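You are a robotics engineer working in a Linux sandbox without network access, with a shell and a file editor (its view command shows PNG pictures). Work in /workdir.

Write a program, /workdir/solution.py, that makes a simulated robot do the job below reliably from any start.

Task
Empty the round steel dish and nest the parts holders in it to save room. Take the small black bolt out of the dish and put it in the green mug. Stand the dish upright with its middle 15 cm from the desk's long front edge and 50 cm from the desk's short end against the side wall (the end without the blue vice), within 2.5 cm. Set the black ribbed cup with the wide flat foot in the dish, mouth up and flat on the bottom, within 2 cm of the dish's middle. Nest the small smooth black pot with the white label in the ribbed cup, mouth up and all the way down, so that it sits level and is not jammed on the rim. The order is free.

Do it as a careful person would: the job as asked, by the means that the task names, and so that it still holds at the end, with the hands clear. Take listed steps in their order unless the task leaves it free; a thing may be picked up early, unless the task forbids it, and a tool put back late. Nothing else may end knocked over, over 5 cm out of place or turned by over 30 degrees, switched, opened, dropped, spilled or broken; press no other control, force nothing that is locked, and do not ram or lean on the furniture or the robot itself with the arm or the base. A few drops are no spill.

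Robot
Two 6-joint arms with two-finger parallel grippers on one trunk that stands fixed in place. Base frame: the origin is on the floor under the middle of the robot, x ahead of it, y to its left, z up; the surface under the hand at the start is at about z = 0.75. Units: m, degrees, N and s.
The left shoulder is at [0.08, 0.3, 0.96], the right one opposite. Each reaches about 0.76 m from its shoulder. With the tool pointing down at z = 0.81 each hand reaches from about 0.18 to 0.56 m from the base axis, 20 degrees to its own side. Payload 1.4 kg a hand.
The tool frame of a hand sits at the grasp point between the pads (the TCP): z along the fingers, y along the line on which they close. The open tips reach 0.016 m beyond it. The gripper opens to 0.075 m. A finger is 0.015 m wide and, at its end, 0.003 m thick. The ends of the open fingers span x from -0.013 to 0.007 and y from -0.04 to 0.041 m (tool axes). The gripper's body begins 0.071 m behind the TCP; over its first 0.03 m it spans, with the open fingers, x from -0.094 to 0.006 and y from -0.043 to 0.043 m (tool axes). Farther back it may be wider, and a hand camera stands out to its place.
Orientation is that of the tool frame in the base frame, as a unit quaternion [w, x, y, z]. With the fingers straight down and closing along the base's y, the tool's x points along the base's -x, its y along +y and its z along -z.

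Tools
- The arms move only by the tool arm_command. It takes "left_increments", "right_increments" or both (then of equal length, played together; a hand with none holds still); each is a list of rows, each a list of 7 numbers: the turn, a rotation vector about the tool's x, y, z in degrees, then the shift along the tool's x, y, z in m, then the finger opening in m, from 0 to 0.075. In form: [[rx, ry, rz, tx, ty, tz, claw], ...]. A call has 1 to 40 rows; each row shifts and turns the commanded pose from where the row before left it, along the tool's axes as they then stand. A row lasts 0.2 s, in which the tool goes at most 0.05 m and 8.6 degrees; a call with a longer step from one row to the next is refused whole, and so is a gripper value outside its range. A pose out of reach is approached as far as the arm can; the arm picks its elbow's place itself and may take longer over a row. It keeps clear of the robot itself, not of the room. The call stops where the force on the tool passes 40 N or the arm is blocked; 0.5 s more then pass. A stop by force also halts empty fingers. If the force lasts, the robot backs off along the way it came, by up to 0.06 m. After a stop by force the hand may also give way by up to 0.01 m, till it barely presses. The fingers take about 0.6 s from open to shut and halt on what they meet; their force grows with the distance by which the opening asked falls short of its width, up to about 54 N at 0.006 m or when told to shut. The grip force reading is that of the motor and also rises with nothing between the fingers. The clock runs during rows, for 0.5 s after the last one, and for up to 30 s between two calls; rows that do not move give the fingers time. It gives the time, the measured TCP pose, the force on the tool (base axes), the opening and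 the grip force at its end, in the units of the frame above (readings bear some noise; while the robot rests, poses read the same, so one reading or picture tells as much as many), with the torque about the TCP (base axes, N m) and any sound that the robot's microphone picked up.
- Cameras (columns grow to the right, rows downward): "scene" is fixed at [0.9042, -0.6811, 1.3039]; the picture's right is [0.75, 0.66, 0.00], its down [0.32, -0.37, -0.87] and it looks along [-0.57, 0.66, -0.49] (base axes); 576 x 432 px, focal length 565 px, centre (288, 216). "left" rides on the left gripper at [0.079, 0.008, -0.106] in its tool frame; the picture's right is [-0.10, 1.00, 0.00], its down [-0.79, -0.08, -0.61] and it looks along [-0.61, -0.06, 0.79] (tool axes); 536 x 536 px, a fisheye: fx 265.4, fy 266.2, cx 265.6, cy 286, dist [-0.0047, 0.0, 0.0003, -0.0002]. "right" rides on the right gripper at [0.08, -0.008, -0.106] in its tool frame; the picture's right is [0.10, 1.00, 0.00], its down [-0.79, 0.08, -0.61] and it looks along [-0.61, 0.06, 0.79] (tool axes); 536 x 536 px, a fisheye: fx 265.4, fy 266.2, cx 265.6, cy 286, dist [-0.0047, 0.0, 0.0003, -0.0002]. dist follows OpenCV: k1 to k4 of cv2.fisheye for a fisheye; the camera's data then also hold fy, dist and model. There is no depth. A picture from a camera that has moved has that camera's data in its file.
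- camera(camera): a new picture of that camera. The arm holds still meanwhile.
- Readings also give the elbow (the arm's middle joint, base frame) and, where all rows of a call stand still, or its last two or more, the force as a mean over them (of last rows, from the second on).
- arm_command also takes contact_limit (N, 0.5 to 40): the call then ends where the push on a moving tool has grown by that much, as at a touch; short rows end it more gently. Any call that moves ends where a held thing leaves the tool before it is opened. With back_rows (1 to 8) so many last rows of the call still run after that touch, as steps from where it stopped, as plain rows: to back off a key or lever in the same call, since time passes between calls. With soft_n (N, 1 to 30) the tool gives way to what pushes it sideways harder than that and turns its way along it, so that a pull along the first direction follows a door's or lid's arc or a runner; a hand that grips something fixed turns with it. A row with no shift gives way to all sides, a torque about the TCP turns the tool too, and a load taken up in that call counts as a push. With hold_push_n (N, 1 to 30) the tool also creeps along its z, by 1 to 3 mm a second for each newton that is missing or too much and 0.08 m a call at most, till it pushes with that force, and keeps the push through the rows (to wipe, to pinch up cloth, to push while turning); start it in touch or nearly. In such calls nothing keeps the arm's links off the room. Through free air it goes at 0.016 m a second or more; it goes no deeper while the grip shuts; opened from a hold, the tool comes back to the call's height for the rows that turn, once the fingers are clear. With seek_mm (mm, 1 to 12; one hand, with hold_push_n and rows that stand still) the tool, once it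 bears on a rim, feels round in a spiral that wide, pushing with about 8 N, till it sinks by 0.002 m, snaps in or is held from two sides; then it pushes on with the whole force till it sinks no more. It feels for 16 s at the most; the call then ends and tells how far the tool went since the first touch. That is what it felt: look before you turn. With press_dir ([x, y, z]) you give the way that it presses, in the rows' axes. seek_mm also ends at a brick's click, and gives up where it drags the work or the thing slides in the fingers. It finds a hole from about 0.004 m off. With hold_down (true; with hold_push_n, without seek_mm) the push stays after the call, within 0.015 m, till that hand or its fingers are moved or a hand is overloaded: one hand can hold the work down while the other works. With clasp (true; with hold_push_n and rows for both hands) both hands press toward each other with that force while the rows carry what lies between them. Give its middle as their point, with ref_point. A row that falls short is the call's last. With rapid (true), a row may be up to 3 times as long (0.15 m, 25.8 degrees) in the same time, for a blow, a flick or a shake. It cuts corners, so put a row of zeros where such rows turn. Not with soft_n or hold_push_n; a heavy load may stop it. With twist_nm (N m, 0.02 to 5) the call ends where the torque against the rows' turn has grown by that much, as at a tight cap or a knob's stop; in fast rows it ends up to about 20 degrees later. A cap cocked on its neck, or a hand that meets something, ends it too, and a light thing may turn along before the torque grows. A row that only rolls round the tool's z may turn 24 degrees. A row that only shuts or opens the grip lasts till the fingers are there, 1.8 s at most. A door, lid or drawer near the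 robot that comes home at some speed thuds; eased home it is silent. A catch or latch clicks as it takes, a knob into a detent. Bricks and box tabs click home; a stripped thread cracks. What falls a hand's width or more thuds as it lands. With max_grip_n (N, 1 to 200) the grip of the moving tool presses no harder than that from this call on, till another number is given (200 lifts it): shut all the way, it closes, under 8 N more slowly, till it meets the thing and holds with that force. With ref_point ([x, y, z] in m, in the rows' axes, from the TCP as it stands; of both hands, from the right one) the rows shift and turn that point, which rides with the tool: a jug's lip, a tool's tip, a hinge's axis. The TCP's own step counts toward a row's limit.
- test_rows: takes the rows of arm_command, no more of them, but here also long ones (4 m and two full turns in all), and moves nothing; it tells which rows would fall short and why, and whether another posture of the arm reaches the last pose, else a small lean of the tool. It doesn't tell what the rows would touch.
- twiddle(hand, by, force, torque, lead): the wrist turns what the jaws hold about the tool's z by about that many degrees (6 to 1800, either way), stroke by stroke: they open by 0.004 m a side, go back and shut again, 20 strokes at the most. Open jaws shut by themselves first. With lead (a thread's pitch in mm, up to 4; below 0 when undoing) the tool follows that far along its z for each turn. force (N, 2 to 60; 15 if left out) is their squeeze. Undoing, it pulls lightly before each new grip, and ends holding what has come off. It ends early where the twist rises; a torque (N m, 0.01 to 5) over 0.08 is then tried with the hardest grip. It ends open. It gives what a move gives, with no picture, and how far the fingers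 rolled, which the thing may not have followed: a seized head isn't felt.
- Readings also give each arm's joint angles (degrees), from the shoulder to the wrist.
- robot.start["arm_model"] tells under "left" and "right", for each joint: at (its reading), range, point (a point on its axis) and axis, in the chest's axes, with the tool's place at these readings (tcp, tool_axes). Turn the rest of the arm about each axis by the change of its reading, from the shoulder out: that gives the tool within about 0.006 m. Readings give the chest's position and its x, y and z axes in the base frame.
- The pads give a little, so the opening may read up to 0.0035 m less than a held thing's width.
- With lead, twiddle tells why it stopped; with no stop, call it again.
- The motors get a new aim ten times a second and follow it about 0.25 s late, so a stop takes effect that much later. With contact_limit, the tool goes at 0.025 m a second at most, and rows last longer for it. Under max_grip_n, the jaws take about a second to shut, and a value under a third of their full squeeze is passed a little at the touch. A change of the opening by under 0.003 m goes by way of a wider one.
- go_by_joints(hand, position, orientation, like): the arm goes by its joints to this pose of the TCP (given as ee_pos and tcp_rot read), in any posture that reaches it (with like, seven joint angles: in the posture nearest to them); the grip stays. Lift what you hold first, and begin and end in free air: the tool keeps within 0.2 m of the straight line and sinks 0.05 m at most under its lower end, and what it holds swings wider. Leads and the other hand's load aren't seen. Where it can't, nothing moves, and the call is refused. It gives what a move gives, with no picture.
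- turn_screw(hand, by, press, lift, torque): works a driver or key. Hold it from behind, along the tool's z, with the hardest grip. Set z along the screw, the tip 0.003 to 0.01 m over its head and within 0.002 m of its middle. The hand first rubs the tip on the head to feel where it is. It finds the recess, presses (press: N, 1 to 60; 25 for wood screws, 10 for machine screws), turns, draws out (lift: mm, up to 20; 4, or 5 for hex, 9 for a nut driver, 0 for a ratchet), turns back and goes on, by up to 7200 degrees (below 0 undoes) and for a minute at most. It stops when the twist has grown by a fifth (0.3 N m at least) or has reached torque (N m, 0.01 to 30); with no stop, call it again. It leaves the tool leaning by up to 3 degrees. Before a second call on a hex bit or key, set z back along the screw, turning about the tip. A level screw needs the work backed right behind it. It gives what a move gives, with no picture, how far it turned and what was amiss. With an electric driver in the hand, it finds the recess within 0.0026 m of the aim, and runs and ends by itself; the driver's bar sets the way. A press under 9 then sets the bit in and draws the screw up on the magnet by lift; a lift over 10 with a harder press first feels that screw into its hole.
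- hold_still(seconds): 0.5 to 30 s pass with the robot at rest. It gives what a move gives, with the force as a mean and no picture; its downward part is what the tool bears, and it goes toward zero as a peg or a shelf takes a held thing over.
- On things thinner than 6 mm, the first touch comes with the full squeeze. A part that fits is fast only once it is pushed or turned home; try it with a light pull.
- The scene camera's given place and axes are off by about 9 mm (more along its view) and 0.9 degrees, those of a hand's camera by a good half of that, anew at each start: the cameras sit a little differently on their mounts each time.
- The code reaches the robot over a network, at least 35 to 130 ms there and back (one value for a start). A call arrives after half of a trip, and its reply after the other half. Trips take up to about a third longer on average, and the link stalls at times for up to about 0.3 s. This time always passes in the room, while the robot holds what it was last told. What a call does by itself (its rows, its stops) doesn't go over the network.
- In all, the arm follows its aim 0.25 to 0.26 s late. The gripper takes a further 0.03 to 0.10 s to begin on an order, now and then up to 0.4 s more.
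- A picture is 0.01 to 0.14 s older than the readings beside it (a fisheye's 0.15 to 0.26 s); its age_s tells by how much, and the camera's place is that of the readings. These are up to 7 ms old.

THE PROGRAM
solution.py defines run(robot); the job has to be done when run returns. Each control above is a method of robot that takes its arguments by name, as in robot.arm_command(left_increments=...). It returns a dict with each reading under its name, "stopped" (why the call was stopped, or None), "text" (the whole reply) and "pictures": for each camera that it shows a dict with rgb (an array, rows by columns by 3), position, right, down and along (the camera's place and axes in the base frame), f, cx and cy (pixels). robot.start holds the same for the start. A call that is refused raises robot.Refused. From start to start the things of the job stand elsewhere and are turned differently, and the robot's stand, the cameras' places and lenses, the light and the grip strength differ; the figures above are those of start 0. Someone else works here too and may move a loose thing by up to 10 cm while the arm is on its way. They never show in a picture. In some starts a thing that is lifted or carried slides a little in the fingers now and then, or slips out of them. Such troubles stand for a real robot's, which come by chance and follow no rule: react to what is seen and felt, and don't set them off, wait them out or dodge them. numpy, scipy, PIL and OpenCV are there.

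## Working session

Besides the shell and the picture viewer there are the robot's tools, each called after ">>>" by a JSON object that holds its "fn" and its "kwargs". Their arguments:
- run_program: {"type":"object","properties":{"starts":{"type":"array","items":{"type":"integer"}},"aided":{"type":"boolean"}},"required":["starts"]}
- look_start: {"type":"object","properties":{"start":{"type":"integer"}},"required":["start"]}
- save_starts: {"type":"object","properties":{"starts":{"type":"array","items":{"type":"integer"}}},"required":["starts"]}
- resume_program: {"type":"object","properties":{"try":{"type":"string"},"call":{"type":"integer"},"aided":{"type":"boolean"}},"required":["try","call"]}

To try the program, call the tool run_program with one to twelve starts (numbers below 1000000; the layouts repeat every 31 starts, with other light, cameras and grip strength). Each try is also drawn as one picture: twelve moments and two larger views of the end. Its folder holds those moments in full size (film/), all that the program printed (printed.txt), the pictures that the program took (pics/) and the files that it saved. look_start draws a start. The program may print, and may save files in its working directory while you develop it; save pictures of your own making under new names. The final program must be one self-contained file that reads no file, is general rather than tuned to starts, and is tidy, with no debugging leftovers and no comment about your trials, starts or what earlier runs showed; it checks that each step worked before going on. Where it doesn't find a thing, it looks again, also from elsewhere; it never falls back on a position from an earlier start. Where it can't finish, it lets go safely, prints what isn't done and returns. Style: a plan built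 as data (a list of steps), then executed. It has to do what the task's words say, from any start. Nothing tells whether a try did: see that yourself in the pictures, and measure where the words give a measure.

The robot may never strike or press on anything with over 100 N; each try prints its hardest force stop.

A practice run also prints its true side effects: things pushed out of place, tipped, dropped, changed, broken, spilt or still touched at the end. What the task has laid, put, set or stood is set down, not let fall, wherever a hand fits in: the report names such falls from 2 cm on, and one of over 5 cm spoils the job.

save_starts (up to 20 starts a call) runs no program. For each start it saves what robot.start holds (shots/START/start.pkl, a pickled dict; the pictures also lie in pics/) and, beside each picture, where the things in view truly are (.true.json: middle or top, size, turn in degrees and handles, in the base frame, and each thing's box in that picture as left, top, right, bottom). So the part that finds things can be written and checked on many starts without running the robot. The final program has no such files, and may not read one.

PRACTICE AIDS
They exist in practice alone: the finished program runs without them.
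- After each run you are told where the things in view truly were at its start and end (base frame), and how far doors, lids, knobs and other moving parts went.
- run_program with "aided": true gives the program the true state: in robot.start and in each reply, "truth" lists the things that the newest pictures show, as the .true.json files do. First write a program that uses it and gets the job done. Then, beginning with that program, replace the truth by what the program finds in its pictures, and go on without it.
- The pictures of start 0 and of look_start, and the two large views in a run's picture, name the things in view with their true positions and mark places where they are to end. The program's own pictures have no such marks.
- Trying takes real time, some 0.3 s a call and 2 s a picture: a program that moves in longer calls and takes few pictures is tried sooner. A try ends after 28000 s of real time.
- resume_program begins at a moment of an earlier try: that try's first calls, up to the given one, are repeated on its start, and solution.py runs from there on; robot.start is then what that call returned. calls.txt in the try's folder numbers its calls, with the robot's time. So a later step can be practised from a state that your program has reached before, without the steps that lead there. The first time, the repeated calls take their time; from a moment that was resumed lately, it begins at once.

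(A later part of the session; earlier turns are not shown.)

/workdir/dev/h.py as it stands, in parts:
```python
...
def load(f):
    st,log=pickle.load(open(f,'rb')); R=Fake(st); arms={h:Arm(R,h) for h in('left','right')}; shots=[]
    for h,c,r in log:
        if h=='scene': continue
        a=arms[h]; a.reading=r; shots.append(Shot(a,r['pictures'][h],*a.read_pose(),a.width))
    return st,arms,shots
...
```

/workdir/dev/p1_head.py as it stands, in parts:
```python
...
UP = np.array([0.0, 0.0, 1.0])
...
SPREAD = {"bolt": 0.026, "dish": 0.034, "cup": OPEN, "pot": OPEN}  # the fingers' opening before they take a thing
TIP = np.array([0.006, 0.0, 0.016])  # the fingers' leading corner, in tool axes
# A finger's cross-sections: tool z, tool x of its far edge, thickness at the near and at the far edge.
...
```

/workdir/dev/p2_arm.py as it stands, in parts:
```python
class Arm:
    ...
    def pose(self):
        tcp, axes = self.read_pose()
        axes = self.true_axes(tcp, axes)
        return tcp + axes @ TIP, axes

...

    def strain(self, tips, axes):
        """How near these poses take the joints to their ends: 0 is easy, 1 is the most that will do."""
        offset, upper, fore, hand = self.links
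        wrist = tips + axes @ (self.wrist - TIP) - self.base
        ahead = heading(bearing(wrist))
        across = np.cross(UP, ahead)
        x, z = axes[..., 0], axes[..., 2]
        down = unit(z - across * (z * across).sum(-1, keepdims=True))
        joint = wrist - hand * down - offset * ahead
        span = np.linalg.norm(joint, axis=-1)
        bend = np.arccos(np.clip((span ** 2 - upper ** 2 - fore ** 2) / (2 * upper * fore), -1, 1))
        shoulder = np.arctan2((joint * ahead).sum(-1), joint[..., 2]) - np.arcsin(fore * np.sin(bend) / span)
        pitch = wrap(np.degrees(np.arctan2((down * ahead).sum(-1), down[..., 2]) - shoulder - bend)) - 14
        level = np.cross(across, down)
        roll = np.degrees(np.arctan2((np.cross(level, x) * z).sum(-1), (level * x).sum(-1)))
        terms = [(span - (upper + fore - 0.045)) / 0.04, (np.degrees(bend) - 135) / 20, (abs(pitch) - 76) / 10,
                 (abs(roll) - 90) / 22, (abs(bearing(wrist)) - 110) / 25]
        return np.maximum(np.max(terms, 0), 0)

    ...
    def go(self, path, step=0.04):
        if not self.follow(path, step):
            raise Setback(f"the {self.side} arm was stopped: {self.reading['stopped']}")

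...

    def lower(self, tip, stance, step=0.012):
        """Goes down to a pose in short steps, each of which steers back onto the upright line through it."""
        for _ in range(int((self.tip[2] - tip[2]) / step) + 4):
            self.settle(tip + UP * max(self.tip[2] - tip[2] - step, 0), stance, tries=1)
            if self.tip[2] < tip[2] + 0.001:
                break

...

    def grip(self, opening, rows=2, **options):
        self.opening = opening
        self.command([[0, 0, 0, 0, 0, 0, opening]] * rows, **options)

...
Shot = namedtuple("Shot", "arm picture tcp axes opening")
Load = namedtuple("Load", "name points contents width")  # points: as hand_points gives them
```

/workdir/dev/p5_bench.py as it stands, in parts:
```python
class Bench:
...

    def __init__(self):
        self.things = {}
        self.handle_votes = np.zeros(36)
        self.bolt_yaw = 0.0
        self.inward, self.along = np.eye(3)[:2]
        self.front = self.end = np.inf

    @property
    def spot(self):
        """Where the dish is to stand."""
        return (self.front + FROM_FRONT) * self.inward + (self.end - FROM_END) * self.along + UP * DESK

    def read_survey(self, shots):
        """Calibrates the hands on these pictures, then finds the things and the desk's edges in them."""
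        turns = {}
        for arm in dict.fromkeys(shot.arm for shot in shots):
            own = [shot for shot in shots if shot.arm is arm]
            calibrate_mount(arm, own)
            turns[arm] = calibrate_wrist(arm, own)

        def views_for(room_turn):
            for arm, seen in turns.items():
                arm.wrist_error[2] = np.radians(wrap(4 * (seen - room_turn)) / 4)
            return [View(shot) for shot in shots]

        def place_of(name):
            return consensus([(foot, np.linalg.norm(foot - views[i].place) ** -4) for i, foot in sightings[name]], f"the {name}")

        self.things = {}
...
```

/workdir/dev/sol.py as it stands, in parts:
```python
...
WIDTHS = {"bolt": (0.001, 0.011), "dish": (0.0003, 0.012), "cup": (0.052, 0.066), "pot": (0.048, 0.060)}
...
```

```bash
cd /workdir && cat dev/p6_job.py dev/log_tail.py dev/h.py dev/calls.py dev/tr.py dev/t6.py dev/show.py
```

```text
# Fingertip places and yaws from which the hands see the desk. Each hand waits at its last one.
LOOKOUTS = {"left": [(0.29, 0.14, 1.00, -35), (0.27, 0.25, 1.01, 10), (0.26, 0.22, 1.01, -10)],
            "right": [(0.29, -0.15, 1.00, 35), (0.27, -0.44, 1.00, -50), (0.31, -0.33, 1.00, -10), (0.26, -0.27, 1.01, 10)]}
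WIDTHS = {"bolt": (0.001, 0.011), "dish": (0.0003, 0.012), "cup": (0.052, 0.066), "pot": (0.048, 0.060)}


class Job:
    def __init__(self, robot):
        self.arms = [Arm(robot, "left"), Arm(robot, "right")]
        self.bench = Bench()
        self.busy = None

    def travel(self, arm, tip, stance):
        if self.busy not in (None, arm):
            self.park(self.busy)
        self.busy = arm
        path = self.bench.route(arm, tip, stance)
        if path[0][0][2] > arm.tip[2] + 0.003:
            arm.settle(*path[0], within=0.005, tries=3)
        arm.go(path[1:])
        arm.settle(tip, stance, within=0.004, tries=3)

    def go_to_lookout(self, arm, lookout):
        self.travel(arm, np.array(lookout[:3]), (lookout[3], 0, 0))

    def park(self, arm):
        self.go_to_lookout(arm, LOOKOUTS[arm.side][-1])
        self.busy = None

    def survey(self):
        shots = []
        for arm in self.arms:
            for lookout in LOOKOUTS[arm.side]:
                self.go_to_lookout(arm, lookout)
                shots.append(arm.snap())
        self.bench.read_survey(shots)

    def look(self, arm, wanted):
        """Takes a picture and notes where the wanted thing is, and any other that has been moved."""
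        bench, view = self.bench, View(arm.snap())
        names = list(SHAPES)
        if arm.load:
            tip, axes = arm.pose()
            view.hide(tip + arm.load.points @ axes.T)
            names = [name for name in names if name != arm.load.name]
        seen = set()
        for name in names:
            fit = view.find_round(name, bench.things[name], 0.13, bench.support)
            if fit:
                seen.add(name)
                if name == wanted or apart(fit.foot, bench.things[name]) > 0.01 + 0.08 * apart(fit.foot, view.place):
                    bench.things[name] = fit.foot
        if wanted == "bolt":
            around = bench.things["dish"] + UP * (DISH_FLOOR + 0.0035)
            found = view.find_bolt(around, 0.055)
            if found:
                bench.things["bolt"], bench.bolt_yaw = found[0] - UP * 0.0035, found[1]
                seen.add("bolt")
        if wanted not in seen:
            raise Setback(f"the {wanted} was not seen")
        return view

    def take(self, arm, name, stance):
        bench = self.bench
        offset = grip_offset(name, stance)
        arm.grip(SPREAD[name])
        self.travel(arm, bench.things[name] + offset + UP * 0.075, stance)
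        self.look(arm, name)
        arm.settle(bench.things[name] + offset + UP * 0.035, stance)
        self.look(arm, name)
        tip = bench.things[name] + offset
        if name == "bolt":
            arm.lower(tip + UP * 0.008, stance)
            arm.touch_down(tip, stance, 0.012)
        else:
            arm.lower(tip, stance)
        arm.snap()
        arm.grip(0.0)
        tip, axes = arm.pose()
        foot = tip - offset
        shape = SHAPES.get(name, Shape(0.012, 0.006, 0, 0, 0))
        points = foot + np.vstack([circle(shape.radius), circle(shape.radius, shape.height)])
        arm.load = Load(name, (points - tip) @ axes, [], arm.width)
        arm.snap()
        arm.settle(tip + UP * 0.025, stance, within=0.005)
        arm.snap()

    def put_bolt_in_mug(self):
        bench = self.bench
        bench.things["bolt"], bench.bolt_yaw = bench.things["dish"] + UP * DISH_FLOOR, bearing(bench.along)
        move = best_bolt_move(bench, self.arms)
        arm = move.arm
        self.take(arm, "bolt", move.pick)
        self.travel(arm, bench.things["mug"] + dip_offset(move.place) + UP * 0.08, move.place)
        self.look(arm, "mug")
        arm.settle(bench.things["mug"] + dip_offset(move.place) + UP * 0.055, move.place)
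        self.look(arm, "mug")
        tip = bench.things["mug"] + dip_offset(move.place)
        arm.lower(tip + UP * 0.012, move.place)
        arm.snap()
        arm.touch_down(tip, move.place, 0.012)
        arm.snap()
        arm.grip(0.010, rows=4)
        arm.load = None
        arm.snap()
        arm.settle(tip + UP * 0.075, move.place, within=0.005)
        arm.snap()
        self.travel(arm, bench.things["mug"] + UP * 0.125 + 0.08 * heading(move.place[0]), (move.place[0], 20, 0))
        arm.snap()

    def carry(self, name, target):
        bench = self.bench
        move = best_move(bench, self.arms, name, target)
        arm = move.arm
        self.take(arm, name, move.pick)
        offset = grip_offset(name, move.place)
        if name != "dish":
            holder = "dish" if name == "cup" else "cup"
            self.travel(arm, target + offset + UP * 0.05, move.place)
            self.look(arm, holder)
            target = bench.things[holder] + UP * (DISH_FLOOR if name == "cup" else CUP_FLOOR)
            arm.settle(target + offset + UP * 0.03, move.place)
            arm.snap()
        else:
            self.travel(arm, target + offset + UP * 0.02, move.place)
        arm.lower(target + offset + UP * 0.008, move.place, 0.008)
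        arm.snap()
        arm.touch_down(target + offset, move.place, 0.012)
        arm.snap()
        arm.grip(SPREAD[name])
        arm.load = None
        bench.things[name] = target
        arm.snap()
        arm.settle(target + offset + UP * 0.06, move.place, within=0.005)
        self.look(arm, "dish" if name == "pot" else name)


def run(robot):
    job = Job(robot)
    job.survey()
    job.put_bolt_in_mug()
    job.carry("dish", job.bench.spot)
    job.carry("cup", job.bench.things["dish"] + UP * DISH_FLOOR)
    job.carry("pot", job.bench.things["cup"] + UP * CUP_FLOOR)
    job.park(job.busy)


import pickle as _pickle, sys as _sys, copy as _copy
class _Logged:
    def __init__(s, robot):
        s._r, s.start, s.Refused, s.log, s.last, s.calls = robot, robot.start, robot.Refused, [], robot.start, []
    def __getattr__(s, name):
        def call(**k):
            r = getattr(s._r, name)(**k)
            f, where, arm = _sys._getframe(1), [], None
            while f and f.f_code.co_name != 'run':
                where.append(f.f_code.co_name)
                if isinstance(f.f_locals.get('self'), Arm): arm = f.f_locals['self']
                f = f.f_back
            where = '/'.join(w for w in where[::-1] if w not in ('command', 'follow', 'go', 'snap'))
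            state = dict(where=where, side=arm and arm.side, cal=arm and (arm.wrist_error.copy(), arm.camera_place.copy()), load=arm and arm.load and tuple(arm.load))
            if name == 'camera': s.log.append((k['camera'], len(s.calls), {**s.last, **r, **state, 'things': _copy.deepcopy(JOB.bench.things)}))
            elif 'time' in r: s.last = r
            s.calls.append((name, k, {**{a: b for a, b in r.items() if a not in ('pictures',)}, **state}))
            return r
        return call
_run, _init = run, Job.__init__
def _i(self, robot):
    global JOB
    JOB = self; _init(self, robot)
Job.__init__ = _i
def run(robot):
    LOG = _Logged(robot)
    try: _run(LOG)
    finally:
        _pickle.dump((robot.start, LOG.log), open('log.pkl', 'wb')); _pickle.dump(LOG.calls, open('calls.pkl', 'wb'))
import sys,pickle,json,glob,time; sys.path.insert(0,'/workdir/dev')
from sol import *
np.set_printoptions(precision=1,suppress=True,linewidth=220)
NAMES={'mug':'mug','steel parts dish':'dish','ribbed end cap':'cup','small black pot':'pot','short five-millimetre bolt':'bolt','desk front strip':'strip','black controller box':'box'}
def truth(n):
    T={}
    for f in glob.glob(f'/workdir/shots/{n%31}/pics/*.true.json')+glob.glob(f'/workdir/shots/{n%31+31}/pics/*.true.json'):
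        for t in json.load(open(f))['things']:
            if t['name'] in NAMES: T[NAMES[t['name']]]=t
    P={k:np.array([*t['centre'][:2],t['foot_top_z'][0]]) for k,t in T.items() if 'centre' in t}
    if 'mug' in T:
        h=np.array(T['mug']['handles'][0])-P['mug']; h[2]=0; P['mug']=P['mug']-0.019*unit(h); P['handle']=unit(h)
    a=T['dish']['yaw']+90; P['inward']=heading(a); P['goal']=P['dish']+0.01*heading(a)+0.18*heading(a+90); P['boltyaw']=T['bolt']['yaw'] if 'bolt' in T else None
    return P
class Fake:
    def __init__(s,start): s.start=start
def load(f):
    st,log=pickle.load(open(f,'rb')); R=Fake(st); arms={h:Arm(R,h) for h in('left','right')}; shots=[]
    for h,c,r in log:
        if h=='scene': continue
        a=arms[h]; a.reading=r; shots.append(Shot(a,r['pictures'][h],*a.read_pose(),a.width))
    return st,arms,shots
def overlay(v,name,foot,half,size=380,img=None,axes=np.eye(3),g=0.6):
    sh=SHAPES[name]; u=v.project(foot+UP*sh.height/2); k=size/(2*half)
    M=np.array([[k,0,size/2-k*u[0]],[0,k,size/2-k*u[1]]])
    src=(255*(v.rgb[:,:,::-1]/255)**g).astype('u1') if img is None else cv2.cvtColor(img.clip(0,255).astype('u1'),cv2.COLOR_GRAY2BGR)
    im=cv2.warpAffine(src,M,(size,size),flags=cv2.INTER_CUBIC)
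    m=cv2.warpAffine(v.mask,M,(size,size)); im[m<.5]=im[m<.5]*0.8+np.array([0,0,40])
    for q in v.ring_points(sh.rings,foot,axes)[1]@M[:,:2].T+M[:,2]: cv2.circle(im,(int(round(q[0])),int(round(q[1]))),1,(0,0,255) if name=='mug' else (0,255,0),-1)
    return im
def montage(ims,cols,f='dev/m1.png'):
    ims=list(ims)
    while len(ims)%cols: ims.append(ims[0]*0)
    cv2.imwrite(f,np.vstack([np.hstack(ims[i:i+cols]) for i in range(0,len(ims),cols)]))
def quick(f,n):
    st,arms,shots=load(f); T=truth(n)
    for h,a in arms.items():
        S=[s for s in shots if s.arm is a and s.opening>0.07]; calibrate_mount(a,S); y=calibrate_wrist(a,S[:6])
        a.wrist_error[2]+=np.radians(wrap((np.degrees(y)-bearing(T['inward']))*4)/4)
    return arms,shots,T
COL=[(0,0,255),(0,160,0),(255,0,0),(0,160,200),(200,0,200),(200,160,0),(0,0,0),(120,120,120)]*3
def plot(curves,w=600,h=190):
    im=np.full((h,w,3),255,'u1')
    if not curves: return im
    lo=min(c.min() for _,c in curves);hi=max(c.max() for _,c in curves)
    for k in range(13): cv2.line(im,(k*w//12,0),(k*w//12,h),(225,225,225) if k!=6 else (120,120,120),1)
    for i,c in curves: cv2.polylines(im,[np.c_[np.linspace(0,w,len(c)),h-5-(c-lo)/(hi-lo)*(h-10)].astype('i4')],False,COL[i],1,cv2.LINE_AA)
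    cv2.putText(im,'%.0f..%.0f'%(lo,hi),(3,14),0,.5,(0,0,0),1); cv2.rectangle(im,(0,0),(w-1,h-1),(0,0,0)); return im
def views_of(run,idx=None):
    st,log=pickle.load(open(run+'/log.pkl','rb')); out={}
    last={h:r['cal'] for h,c,r in log}
    for i,(h,c,r) in enumerate(log):
        if idx is not None and i not in idx: continue
        a=Arm(Fake(st),h); a.reading=r; a.wrist_error,a.camera_place=last[h] if 'survey' in r['where'] else r['cal']
        v=View(Shot(a,r['pictures'][h],*a.read_pose(),a.width)); v.r=r; v.arm=a; v.load=r['load']; v.bare=v.mask.copy()
        if r['load']: tip,ax=a.pose(); v.hide(tip+r['load'][1]@ax.T)
        v.T={NAMES[t['name']]:np.array([*t['centre'][:2],t['foot_top_z'][0]]) for t in r.get('truth',[]) if t['name'] in NAMES and 'centre' in t}
        v.tilt={NAMES[t['name']]:t.get('tilt') for t in r.get('truth',[]) if t['name'] in NAMES}
        out[i]=v
    return out
from h import *
C=pickle.load(open(sys.argv[1]+'/calls.pkl','rb')); st,_=pickle.load(open(sys.argv[1]+'/log.pkl','rb')); R=Fake(st); arms={h:Arm(R,h) for h in('left','right')}
a0,a1=(int(sys.argv[2]),int(sys.argv[3])) if len(sys.argv)>2 else (0,9999); k=-1
for i,(n,kw,r) in enumerate(C):
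    if n=='camera': k+=1
    if not a0<=i<a1: continue
    w='/'.join(r['where'].split('/')[-3:])
    if n=='camera': print(i,'PIC',k,w); continue
    h=r['side']; a=arms[h]; a.reading=r; a.wrist_error=r['cal'][0]; rows=np.array(kw.get(h+'_increments',[[0]*7]))
    d=rows[:,3:6].sum(0)@a.read_pose()[1].T
    print(i,h[0],w[-34:].ljust(34),'d',(d*1000).round(0).astype(int),'tip',a.tip*1000,a.stance,'w%.1f'%(a.width*1000),'F',np.round(r[h+'_wrist_force']).astype(int),(r['stopped'] or '')[:70])
from h import *
st,log=pickle.load(open(sys.argv[1]+'/log.pkl','rb')); last={}
for i,(c,k,r) in enumerate(log):
    o=[]
    for t in r.get('truth',[]):
        n=NAMES.get(t['name'])
        if n in('bolt','mug','dish','cup','pot') and last.get(n)!=(t['centre'],t['tilt']):
            last[n]=(t['centre'],t['tilt']); o.append(f"{n} {np.round(np.array(t['centre'])*1000).astype(int)} t{t['tilt']}")
    if o and i>=int(sys.argv[2]): print(i,k,r['where'][-25:],'; '.join(o))
from h import *
V=views_of(sys.argv[1],[int(a.split(':')[0]) for a in sys.argv[2:]]); ims=[]
for a in sys.argv[2:]:
    i,name=a.split(':'); v=V[int(i)]; c=v.T.get(name,v.r['things'][name])*(1,1,1) if name!='mug' else v.r['things'][name]
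    if v.load and v.load[0]==name: v.mask=v.bare
    F=[v.fit_round(name,p) for p in v.ring_peaks(name,c,0.13,4)]+[v.fit_round(name,c)]
    print(a,' '.join(f"{np.round((f.foot-c)*1000,1)} q{f.quality:.2f} s{f.seen:.2f};" for f in F))
    f=F[-1]; ims.append(overlay(v,name,f.foot,SHAPES[name].radius*400/np.linalg.norm(v.place-c-UP*SHAPES[name].height/2)*(1.3 if name=='mug' else 1),size=470))
montage(ims,4)
import sys,pickle,cv2,numpy as np
# show.py log cols gamma crop(x0,y0,x1,y1) zoom idx...
st,log=pickle.load(open(sys.argv[1],'rb')); cols=int(sys.argv[2]); g=float(sys.argv[3]); x0,y0,x1,y1=map(int,sys.argv[4].split(',')); z=float(sys.argv[5])
ims=[]
for i in map(int,sys.argv[6:]):
    im=log[i][2]['pictures'][log[i][0]]['rgb'][y0:y1,x0:x1,::-1]
    im=cv2.resize((255*(im/255.)**g).astype(np.uint8),None,fx=z,fy=z,interpolation=cv2.INTER_CUBIC); cv2.putText(im,str(i),(5,20),0,0.7,(0,255,255),2); ims.append(im)
while len(ims)%cols: ims.append(ims[0]*0)
cv2.imwrite('dev/m1.png',np.vstack([np.hstack(ims[i:i+cols]) for i in range(0,len(ims),cols)]))
```

View /workdir/start0/pics/000_scene.png

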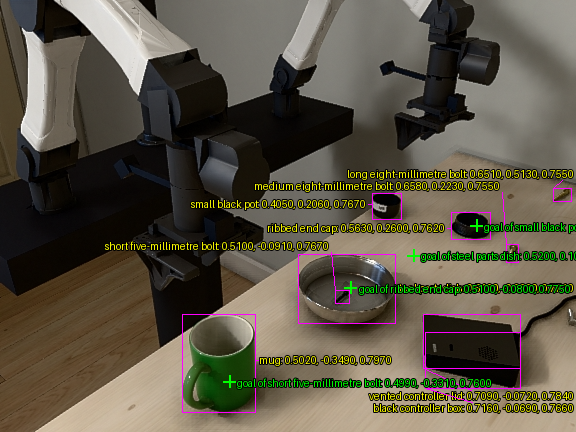

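```bash
cd /workdir && python3 dev/t6.py runs/010_start0 37:cup 38:cup 37:dish 38:dish; python3 dev/calls.py runs/010_start0 100 200 | cut -c1-170 | tail -60
```

```text
37:cup [-2.6 -4.8  2.4] q0.54 s1.00; [-52.7  16.6   0. ] q0.08 s1.00; [-26.2   5.8   0.2] q0.16 s1.00; [ 20.9 -15.2   2.9] q0.21 s1.00; [-2.6 -4.8  2.4] q0.54 s1.00;
38:cup [-0.7 -5.5  2.6] q0.56 s1.00; [-51.   11.5   0.1] q0.08 s1.00; [-9.6 79.2  0. ] q0.03 s1.00; [ -5.4 -55.2   0.1] q0.15 s0.95; [-0.7 -5.5  2.6] q0.56 s1.00;
37:dish [-0.8 -5.3  2. ] q0.70 s0.75; [21.3 88.8  0.5] q0.15 s0.66; [ 41.4 121.    2.3] q0.18 s0.64; [ 70.  -31.    1.5] q0.42 s0.33; [-0.8 -5.3  2. ] q0.70 s0.75;
38:dish [-0.1 -6.1  2.7] q0.64 s0.95; [12.7 89.5  0. ] q0.20 s0.96; [ 97.7 -57.    1. ] q0.24 s0.70; [ 96.9 -32.7  -1.7] q0.34 s0.68; [-0.1 -6.1  2.7] q0.63 s0.95;
100 l carry/lower/settle                 d [ 0 -2 -6] tip [467.8  59.5 778.7] [-50.1  20.1  22.2] w4.0 F [ 0 -1 -3] 
101 l carry/lower/settle                 d [-4  1 -2] tip [466.3  60.  776.3] [-50.1  20.1  22.2] w4.0 F [ 2 -2 -2] 
102 PIC 24 carry
103 l carry/touch_down                   d [ -3   0 -19] tip [457.2  59.  768.7] [-50.8  19.   20.3] w4.0 F [ 0  0 -1] stopped in row 3 (left hand): the force on the tool
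104 PIC 25 carry
105 l carry/grip                         d [0 0 0] tip [459.9  61.3 770.2] [-50.4  19.   21.4] w34.1 F [-1  2  0] 
106 PIC 26 carry
107 l carry/settle                       d [ 3 -1 59] tip [464.5  59.7 824.7] [-49.8  20.6  22.4] w34.1 F [ 0  1 -3] 
108 PIC 27 carry/look
109 l carry/take/grip                    d [0 0 0] tip [465.6  59.3 826.9] [-49.9  20.6  22.6] w75.0 F [ 2 -1 -2] 
110 l carry/take/travel                  d [-10 225 -39] tip [554.4 261.7 844.7] [-0.2 16.1  0.3] w75.0 F [-4  0  0] 
111 l take/travel/settle                 d [ -2   2 -11] tip [553.5 262.6 836.2] [-0.1 15.2  0.1] w75.0 F [ 0 -1  0] 
112 PIC 28 carry/take/look
113 l carry/take/settle                  d [  6  -4 -41] tip [560.7 260.9 795.6] [ 0.2 15.1 -0.1] w75.0 F [-1  1  2] 
114 l carry/take/settle                  d [-1 -2 -1] tip [560.8 259.7 794.9] [ 0.1 15.1 -0.1] w75.0 F [-2  1  2] 
115 l carry/take/settle                  d [-1 -1  0] tip [559.3 258.9 793.4] [-0.  14.8 -0. ] w75.0 F [4 0 0] 
116 l carry/take/settle                  d [0 0 2] tip [559.2 259.  793.3] [-0.  14.8 -0. ] w75.0 F [1 0 1] 
117 l carry/take/settle                  d [0 0 2] tip [558.3 258.7 793. ] [-0.1 14.6  0.2] w75.0 F [8 0 0] 
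118 PIC 29 carry/take/look
119 l take/lower/settle                  d [  0  -3 -12] tip [558.9 254.5 784.9] [ 0.3 15.3 -0.1] w75.0 F [3 1 2] 
120 l take/lower/settle                  d [ -1   1 -12] tip [558.  255.8 775.5] [-0.  15.2 -0. ] w75.0 F [ 0 -1  2] 
121 l take/lower/settle                  d [  0   0 -12] tip [557.1 256.3 761.1] [-0.  14.5  0.2] w75.0 F [-6  2  2] 
122 l take/lower/settle                  d [ 1  0 -1] tip [560.  255.9 761.5] [ 0.1 15.2  0.2] w75.0 F [1 0 1] 
123 l take/lower/settle                  d [-2  0 -2] tip [556.8 255.9 756.7] [-0.  14.9  0.1] w75.0 F [ 2 -1  1] 
124 PIC 30 carry/take
125 l carry/take/grip                    d [0 0 0] tip [556.6 255.8 756.4] [-0.  14.7  0.1] w58.3 F [-6  1  2] 
126 PIC 31 carry/take
127 l carry/take/settle                  d [ 1  0 25] tip [549.1 257.1 764.7] [ 0.  13.1  0.4] w58.3 F [ 3  0 -3] 
128 l carry/take/settle                  d [ 6 -1 17] tip [557.1 256.1 785.1] [ 0.1 15.2 -0. ] w58.3 F [ 1 -1 -2] 
129 PIC 32 carry/take
130 l carry/travel/settle                d [0 0 4] tip [556.2 255.7 787.8] [-0.  15.1  0.1] w58.3 F [ 7 -1 -4] 
131 l carry/travel                       d [ -80 -153   34] tip [511.9  92.6 826.7] [-19.8  15.6   0.4] w58.3 F [ 7 -3  0] 
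132 l carry/travel/settle                d [-4 -1 -4] tip [508.   93.1 825. ] [-19.9  14.8   0.5] w58.3 F [ 0  0 -1] 
133 PIC 33 carry/look
134 l carry/settle                       d [  4  -2 -23] tip [514.5  88.5 813.5] [-20.   16.8  -0. ] w58.3 F [1 0 2] 
135 l carry/settle                       d [ -3   3 -11] tip [507.2  91.6 796. ] [-20.2  14.1   0.1] w58.3 F [-6  3 -1] 
136 l carry/settle                       d [4 0 6] tip [510.8  91.3 800.9] [-20.   14.5  -0.1] w58.3 F [-7  3  0] 
137 PIC 34 carry
138 l carry/lower/settle                 d [ 0  0 -8] tip [512.1  89.8 794.9] [-20.   15.4   0. ] w58.3 F [ 6 -3 -1] 
139 l carry/lower/settle                 d [-1  1 -8] tip [513.4  90.  792.1] [-20.   15.6   0. ] w58.3 F [ 2 -2  1] 
140 l carry/lower/settle                 d [-2  1 -8] tip [511.   91.2 783.3] [-20.   15.   -0.1] w58.3 F [0 0 2] 
141 l carry/lower/settle                 d [ 0  0 -3] tip [509.3  92.8 777.6] [-20.   14.5   0.2] w58.3 F [-8  5  1] 
142 PIC 35 carry
143 l carry/touch_down                   d [  2  -1 -18] tip [508.8  93.  775.3] [-20.   14.3   0.1] w58.3 F [ 0  0 -1] stopped in row 2 (left hand): the force on the too
144 PIC 36 carry
145 l carry/grip                         d [0 0 0] tip [508.2  93.2 775.2] [-19.9  14.1   0.2] w75.1 F [ 0  0 -1] 
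146 PIC 37 carry
147 l carry/settle                       d [ 3 -2 57] tip [507.4  92.9 825.9] [-20.1  13.7   0.2] w75.1 F [ 7 -4 -2] 
148 l carry/settle                       d [ 3 -1  6] tip [511.9  91.9 832.6] [-19.9  15.1   0.2] w75.1 F [ 3 -1 -1] 
149 PIC 38 carry/look
```

View /workdir/dev/m1.png

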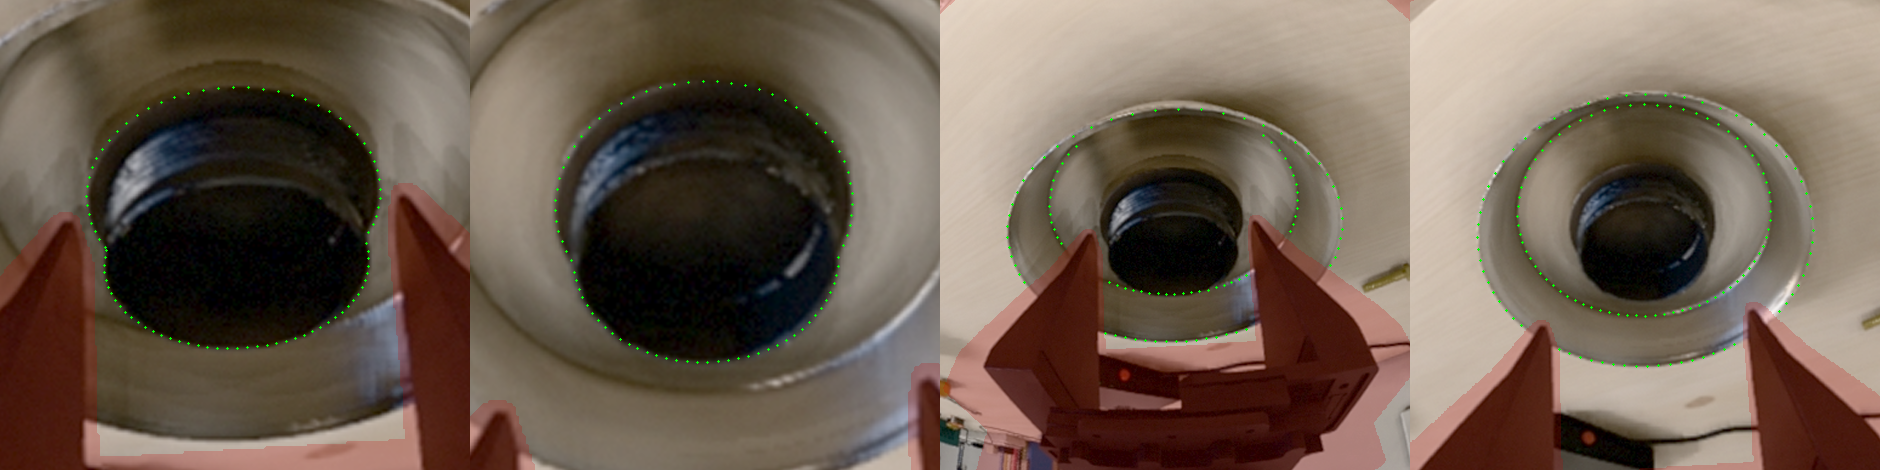

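```bash
cd /workdir && cp -r dev /tmp/dev_backup1 && python3 - <<'EOF'
import re
p='dev/p2_arm.py'; s=open(p).read()
a=s.index("    def lower(self"); b=s.index("    def grip(self")
s=s[:a]+'''    def creep(self, tip, stance, step=0.01, way=UP, press=0.011):
        """Goes up or down a line to a pose in short steps, each of which steers back onto the line.

        False if the hand comes to bear on something first: its command then runs ahead of it by more than `press`.
        """
        sign, lag = np.sign(tip[2] - self.tip[2]), -BACKLASH
        while (left := sign * (tip[2] - self.tip[2])) > 0.001:
            z, asked = self.tip[2], min(step, left + 0.001)
            self.go([(tip - sign * (left - asked) * way, stance)])
            gained = sign * (self.tip[2] - z)
            lag = 0 if gained > 0.7 * asked else lag + asked - gained
            if lag > press:
                self.go([(self.tip - sign * (lag - 0.003) * UP, self.stance)])
                return False
        return True

    def touch_down(self, tip, stance, beyond=0.015):
        """Goes down until it bears on something, which is expected at this pose; False if it has met nothing."""
        return not (self.creep(tip + UP * min(0.014, self.tip[2] - tip[2]), stance) and self.creep(tip - UP * beyond, stance, 0.005))

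'''+s[b:]
s=s.replace('''    def strain(self''','''    @property
    def holds(self):
        """Whether the fingers are still shut on what they took."""
        return self.load is not None and WIDTHS[self.load.name][0] < self.width < WIDTHS[self.load.name][1]

    def load_foot(self):
        tip, axes = self.pose()
        return tip + axes @ self.load.foot

    def load_points(self):
        """Points all over the load, as hand_points gives them."""
        return self.load.foot + self.load.body

    def strain(self''')
s=s.replace('''Load = namedtuple("Load", "name points contents width")  # points: as hand_points gives them''',
'''# A held thing: its foot from the fingertips and points on it from its foot (both in tool axes), and what lies in it.
Load = namedtuple("Load", "name foot body contents stance")''')
open(p,'w').write(s)
p='dev/p1_head.py'; s=open(p).read()
s=s.replace('''TIP = np.array''','''WIDTHS = {"bolt": (0.001, 0.012), "dish": (0.0005, 0.012), "cup": (0.050, 0.072), "pot": (0.044, 0.062)}  # and when they hold it
BACKLASH = 0.016  # how far the command runs ahead before a hand turns back
TIP = np.array''')
open(p,'w').write(s)
p='dev/p5_bench.py'; s=open(p).read()
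s=s.replace("arm.load.points","arm.load_points()")
open(p,'w').write(s)
EOF
sed -i 's/load=arm and arm.load and tuple(arm.load))/load=arm and arm.load and (arm.load.name, arm.load_points(), arm.load.foot))/' dev/log_tail.py; cat dev/t5.py; python3 dev/show.py runs/009_start0/log.pkl 4 0.6 0,0,536,536 0.85 12 13 17 18
```

```text
from h import *
st,arms,shots=load('runs/008_start3/log.pkl'); A=list(arms.values())
def bench(T):
    b=Bench(); b.things={k:T[k].copy() for k in('dish','mug','cup','pot','bolt')}; b.inward=T['inward']; b.along=np.cross(UP,b.inward); b.front=T['goal']@b.inward-.15; b.end=T['goal']@b.along+.5
    b.handle_votes[int(round(bearing(T['handle'])/10))%36]=1; b.bolt_yaw=T['boltyaw']; return b
f=lambda m: 'NONE' if m is None else f"{m.arm.side[0]} {m.cost:.1f} {wrap(m.pick).astype(int)}>{m.place.astype(int)[0] if (m.pick[1:]==m.place[1:]).all() else m.place.astype(int)}"
if __name__=='__main__':
  for n in range(31):
    T=truth(n); b=bench(T); t0=time.time(); o=[f(best_bolt_move(b,A)),f(best_move(b,A,'dish',b.spot))]
    b.things['dish']=b.spot; o.append(f(best_move(b,A,'cup',b.spot+UP*.013))); b.things['cup']=b.spot+UP*.013; o.append(f(best_move(b,A,'pot',b.spot+UP*.016)))
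    print(n,' | '.join(o),'%.1f'%(time.time()-t0))
```

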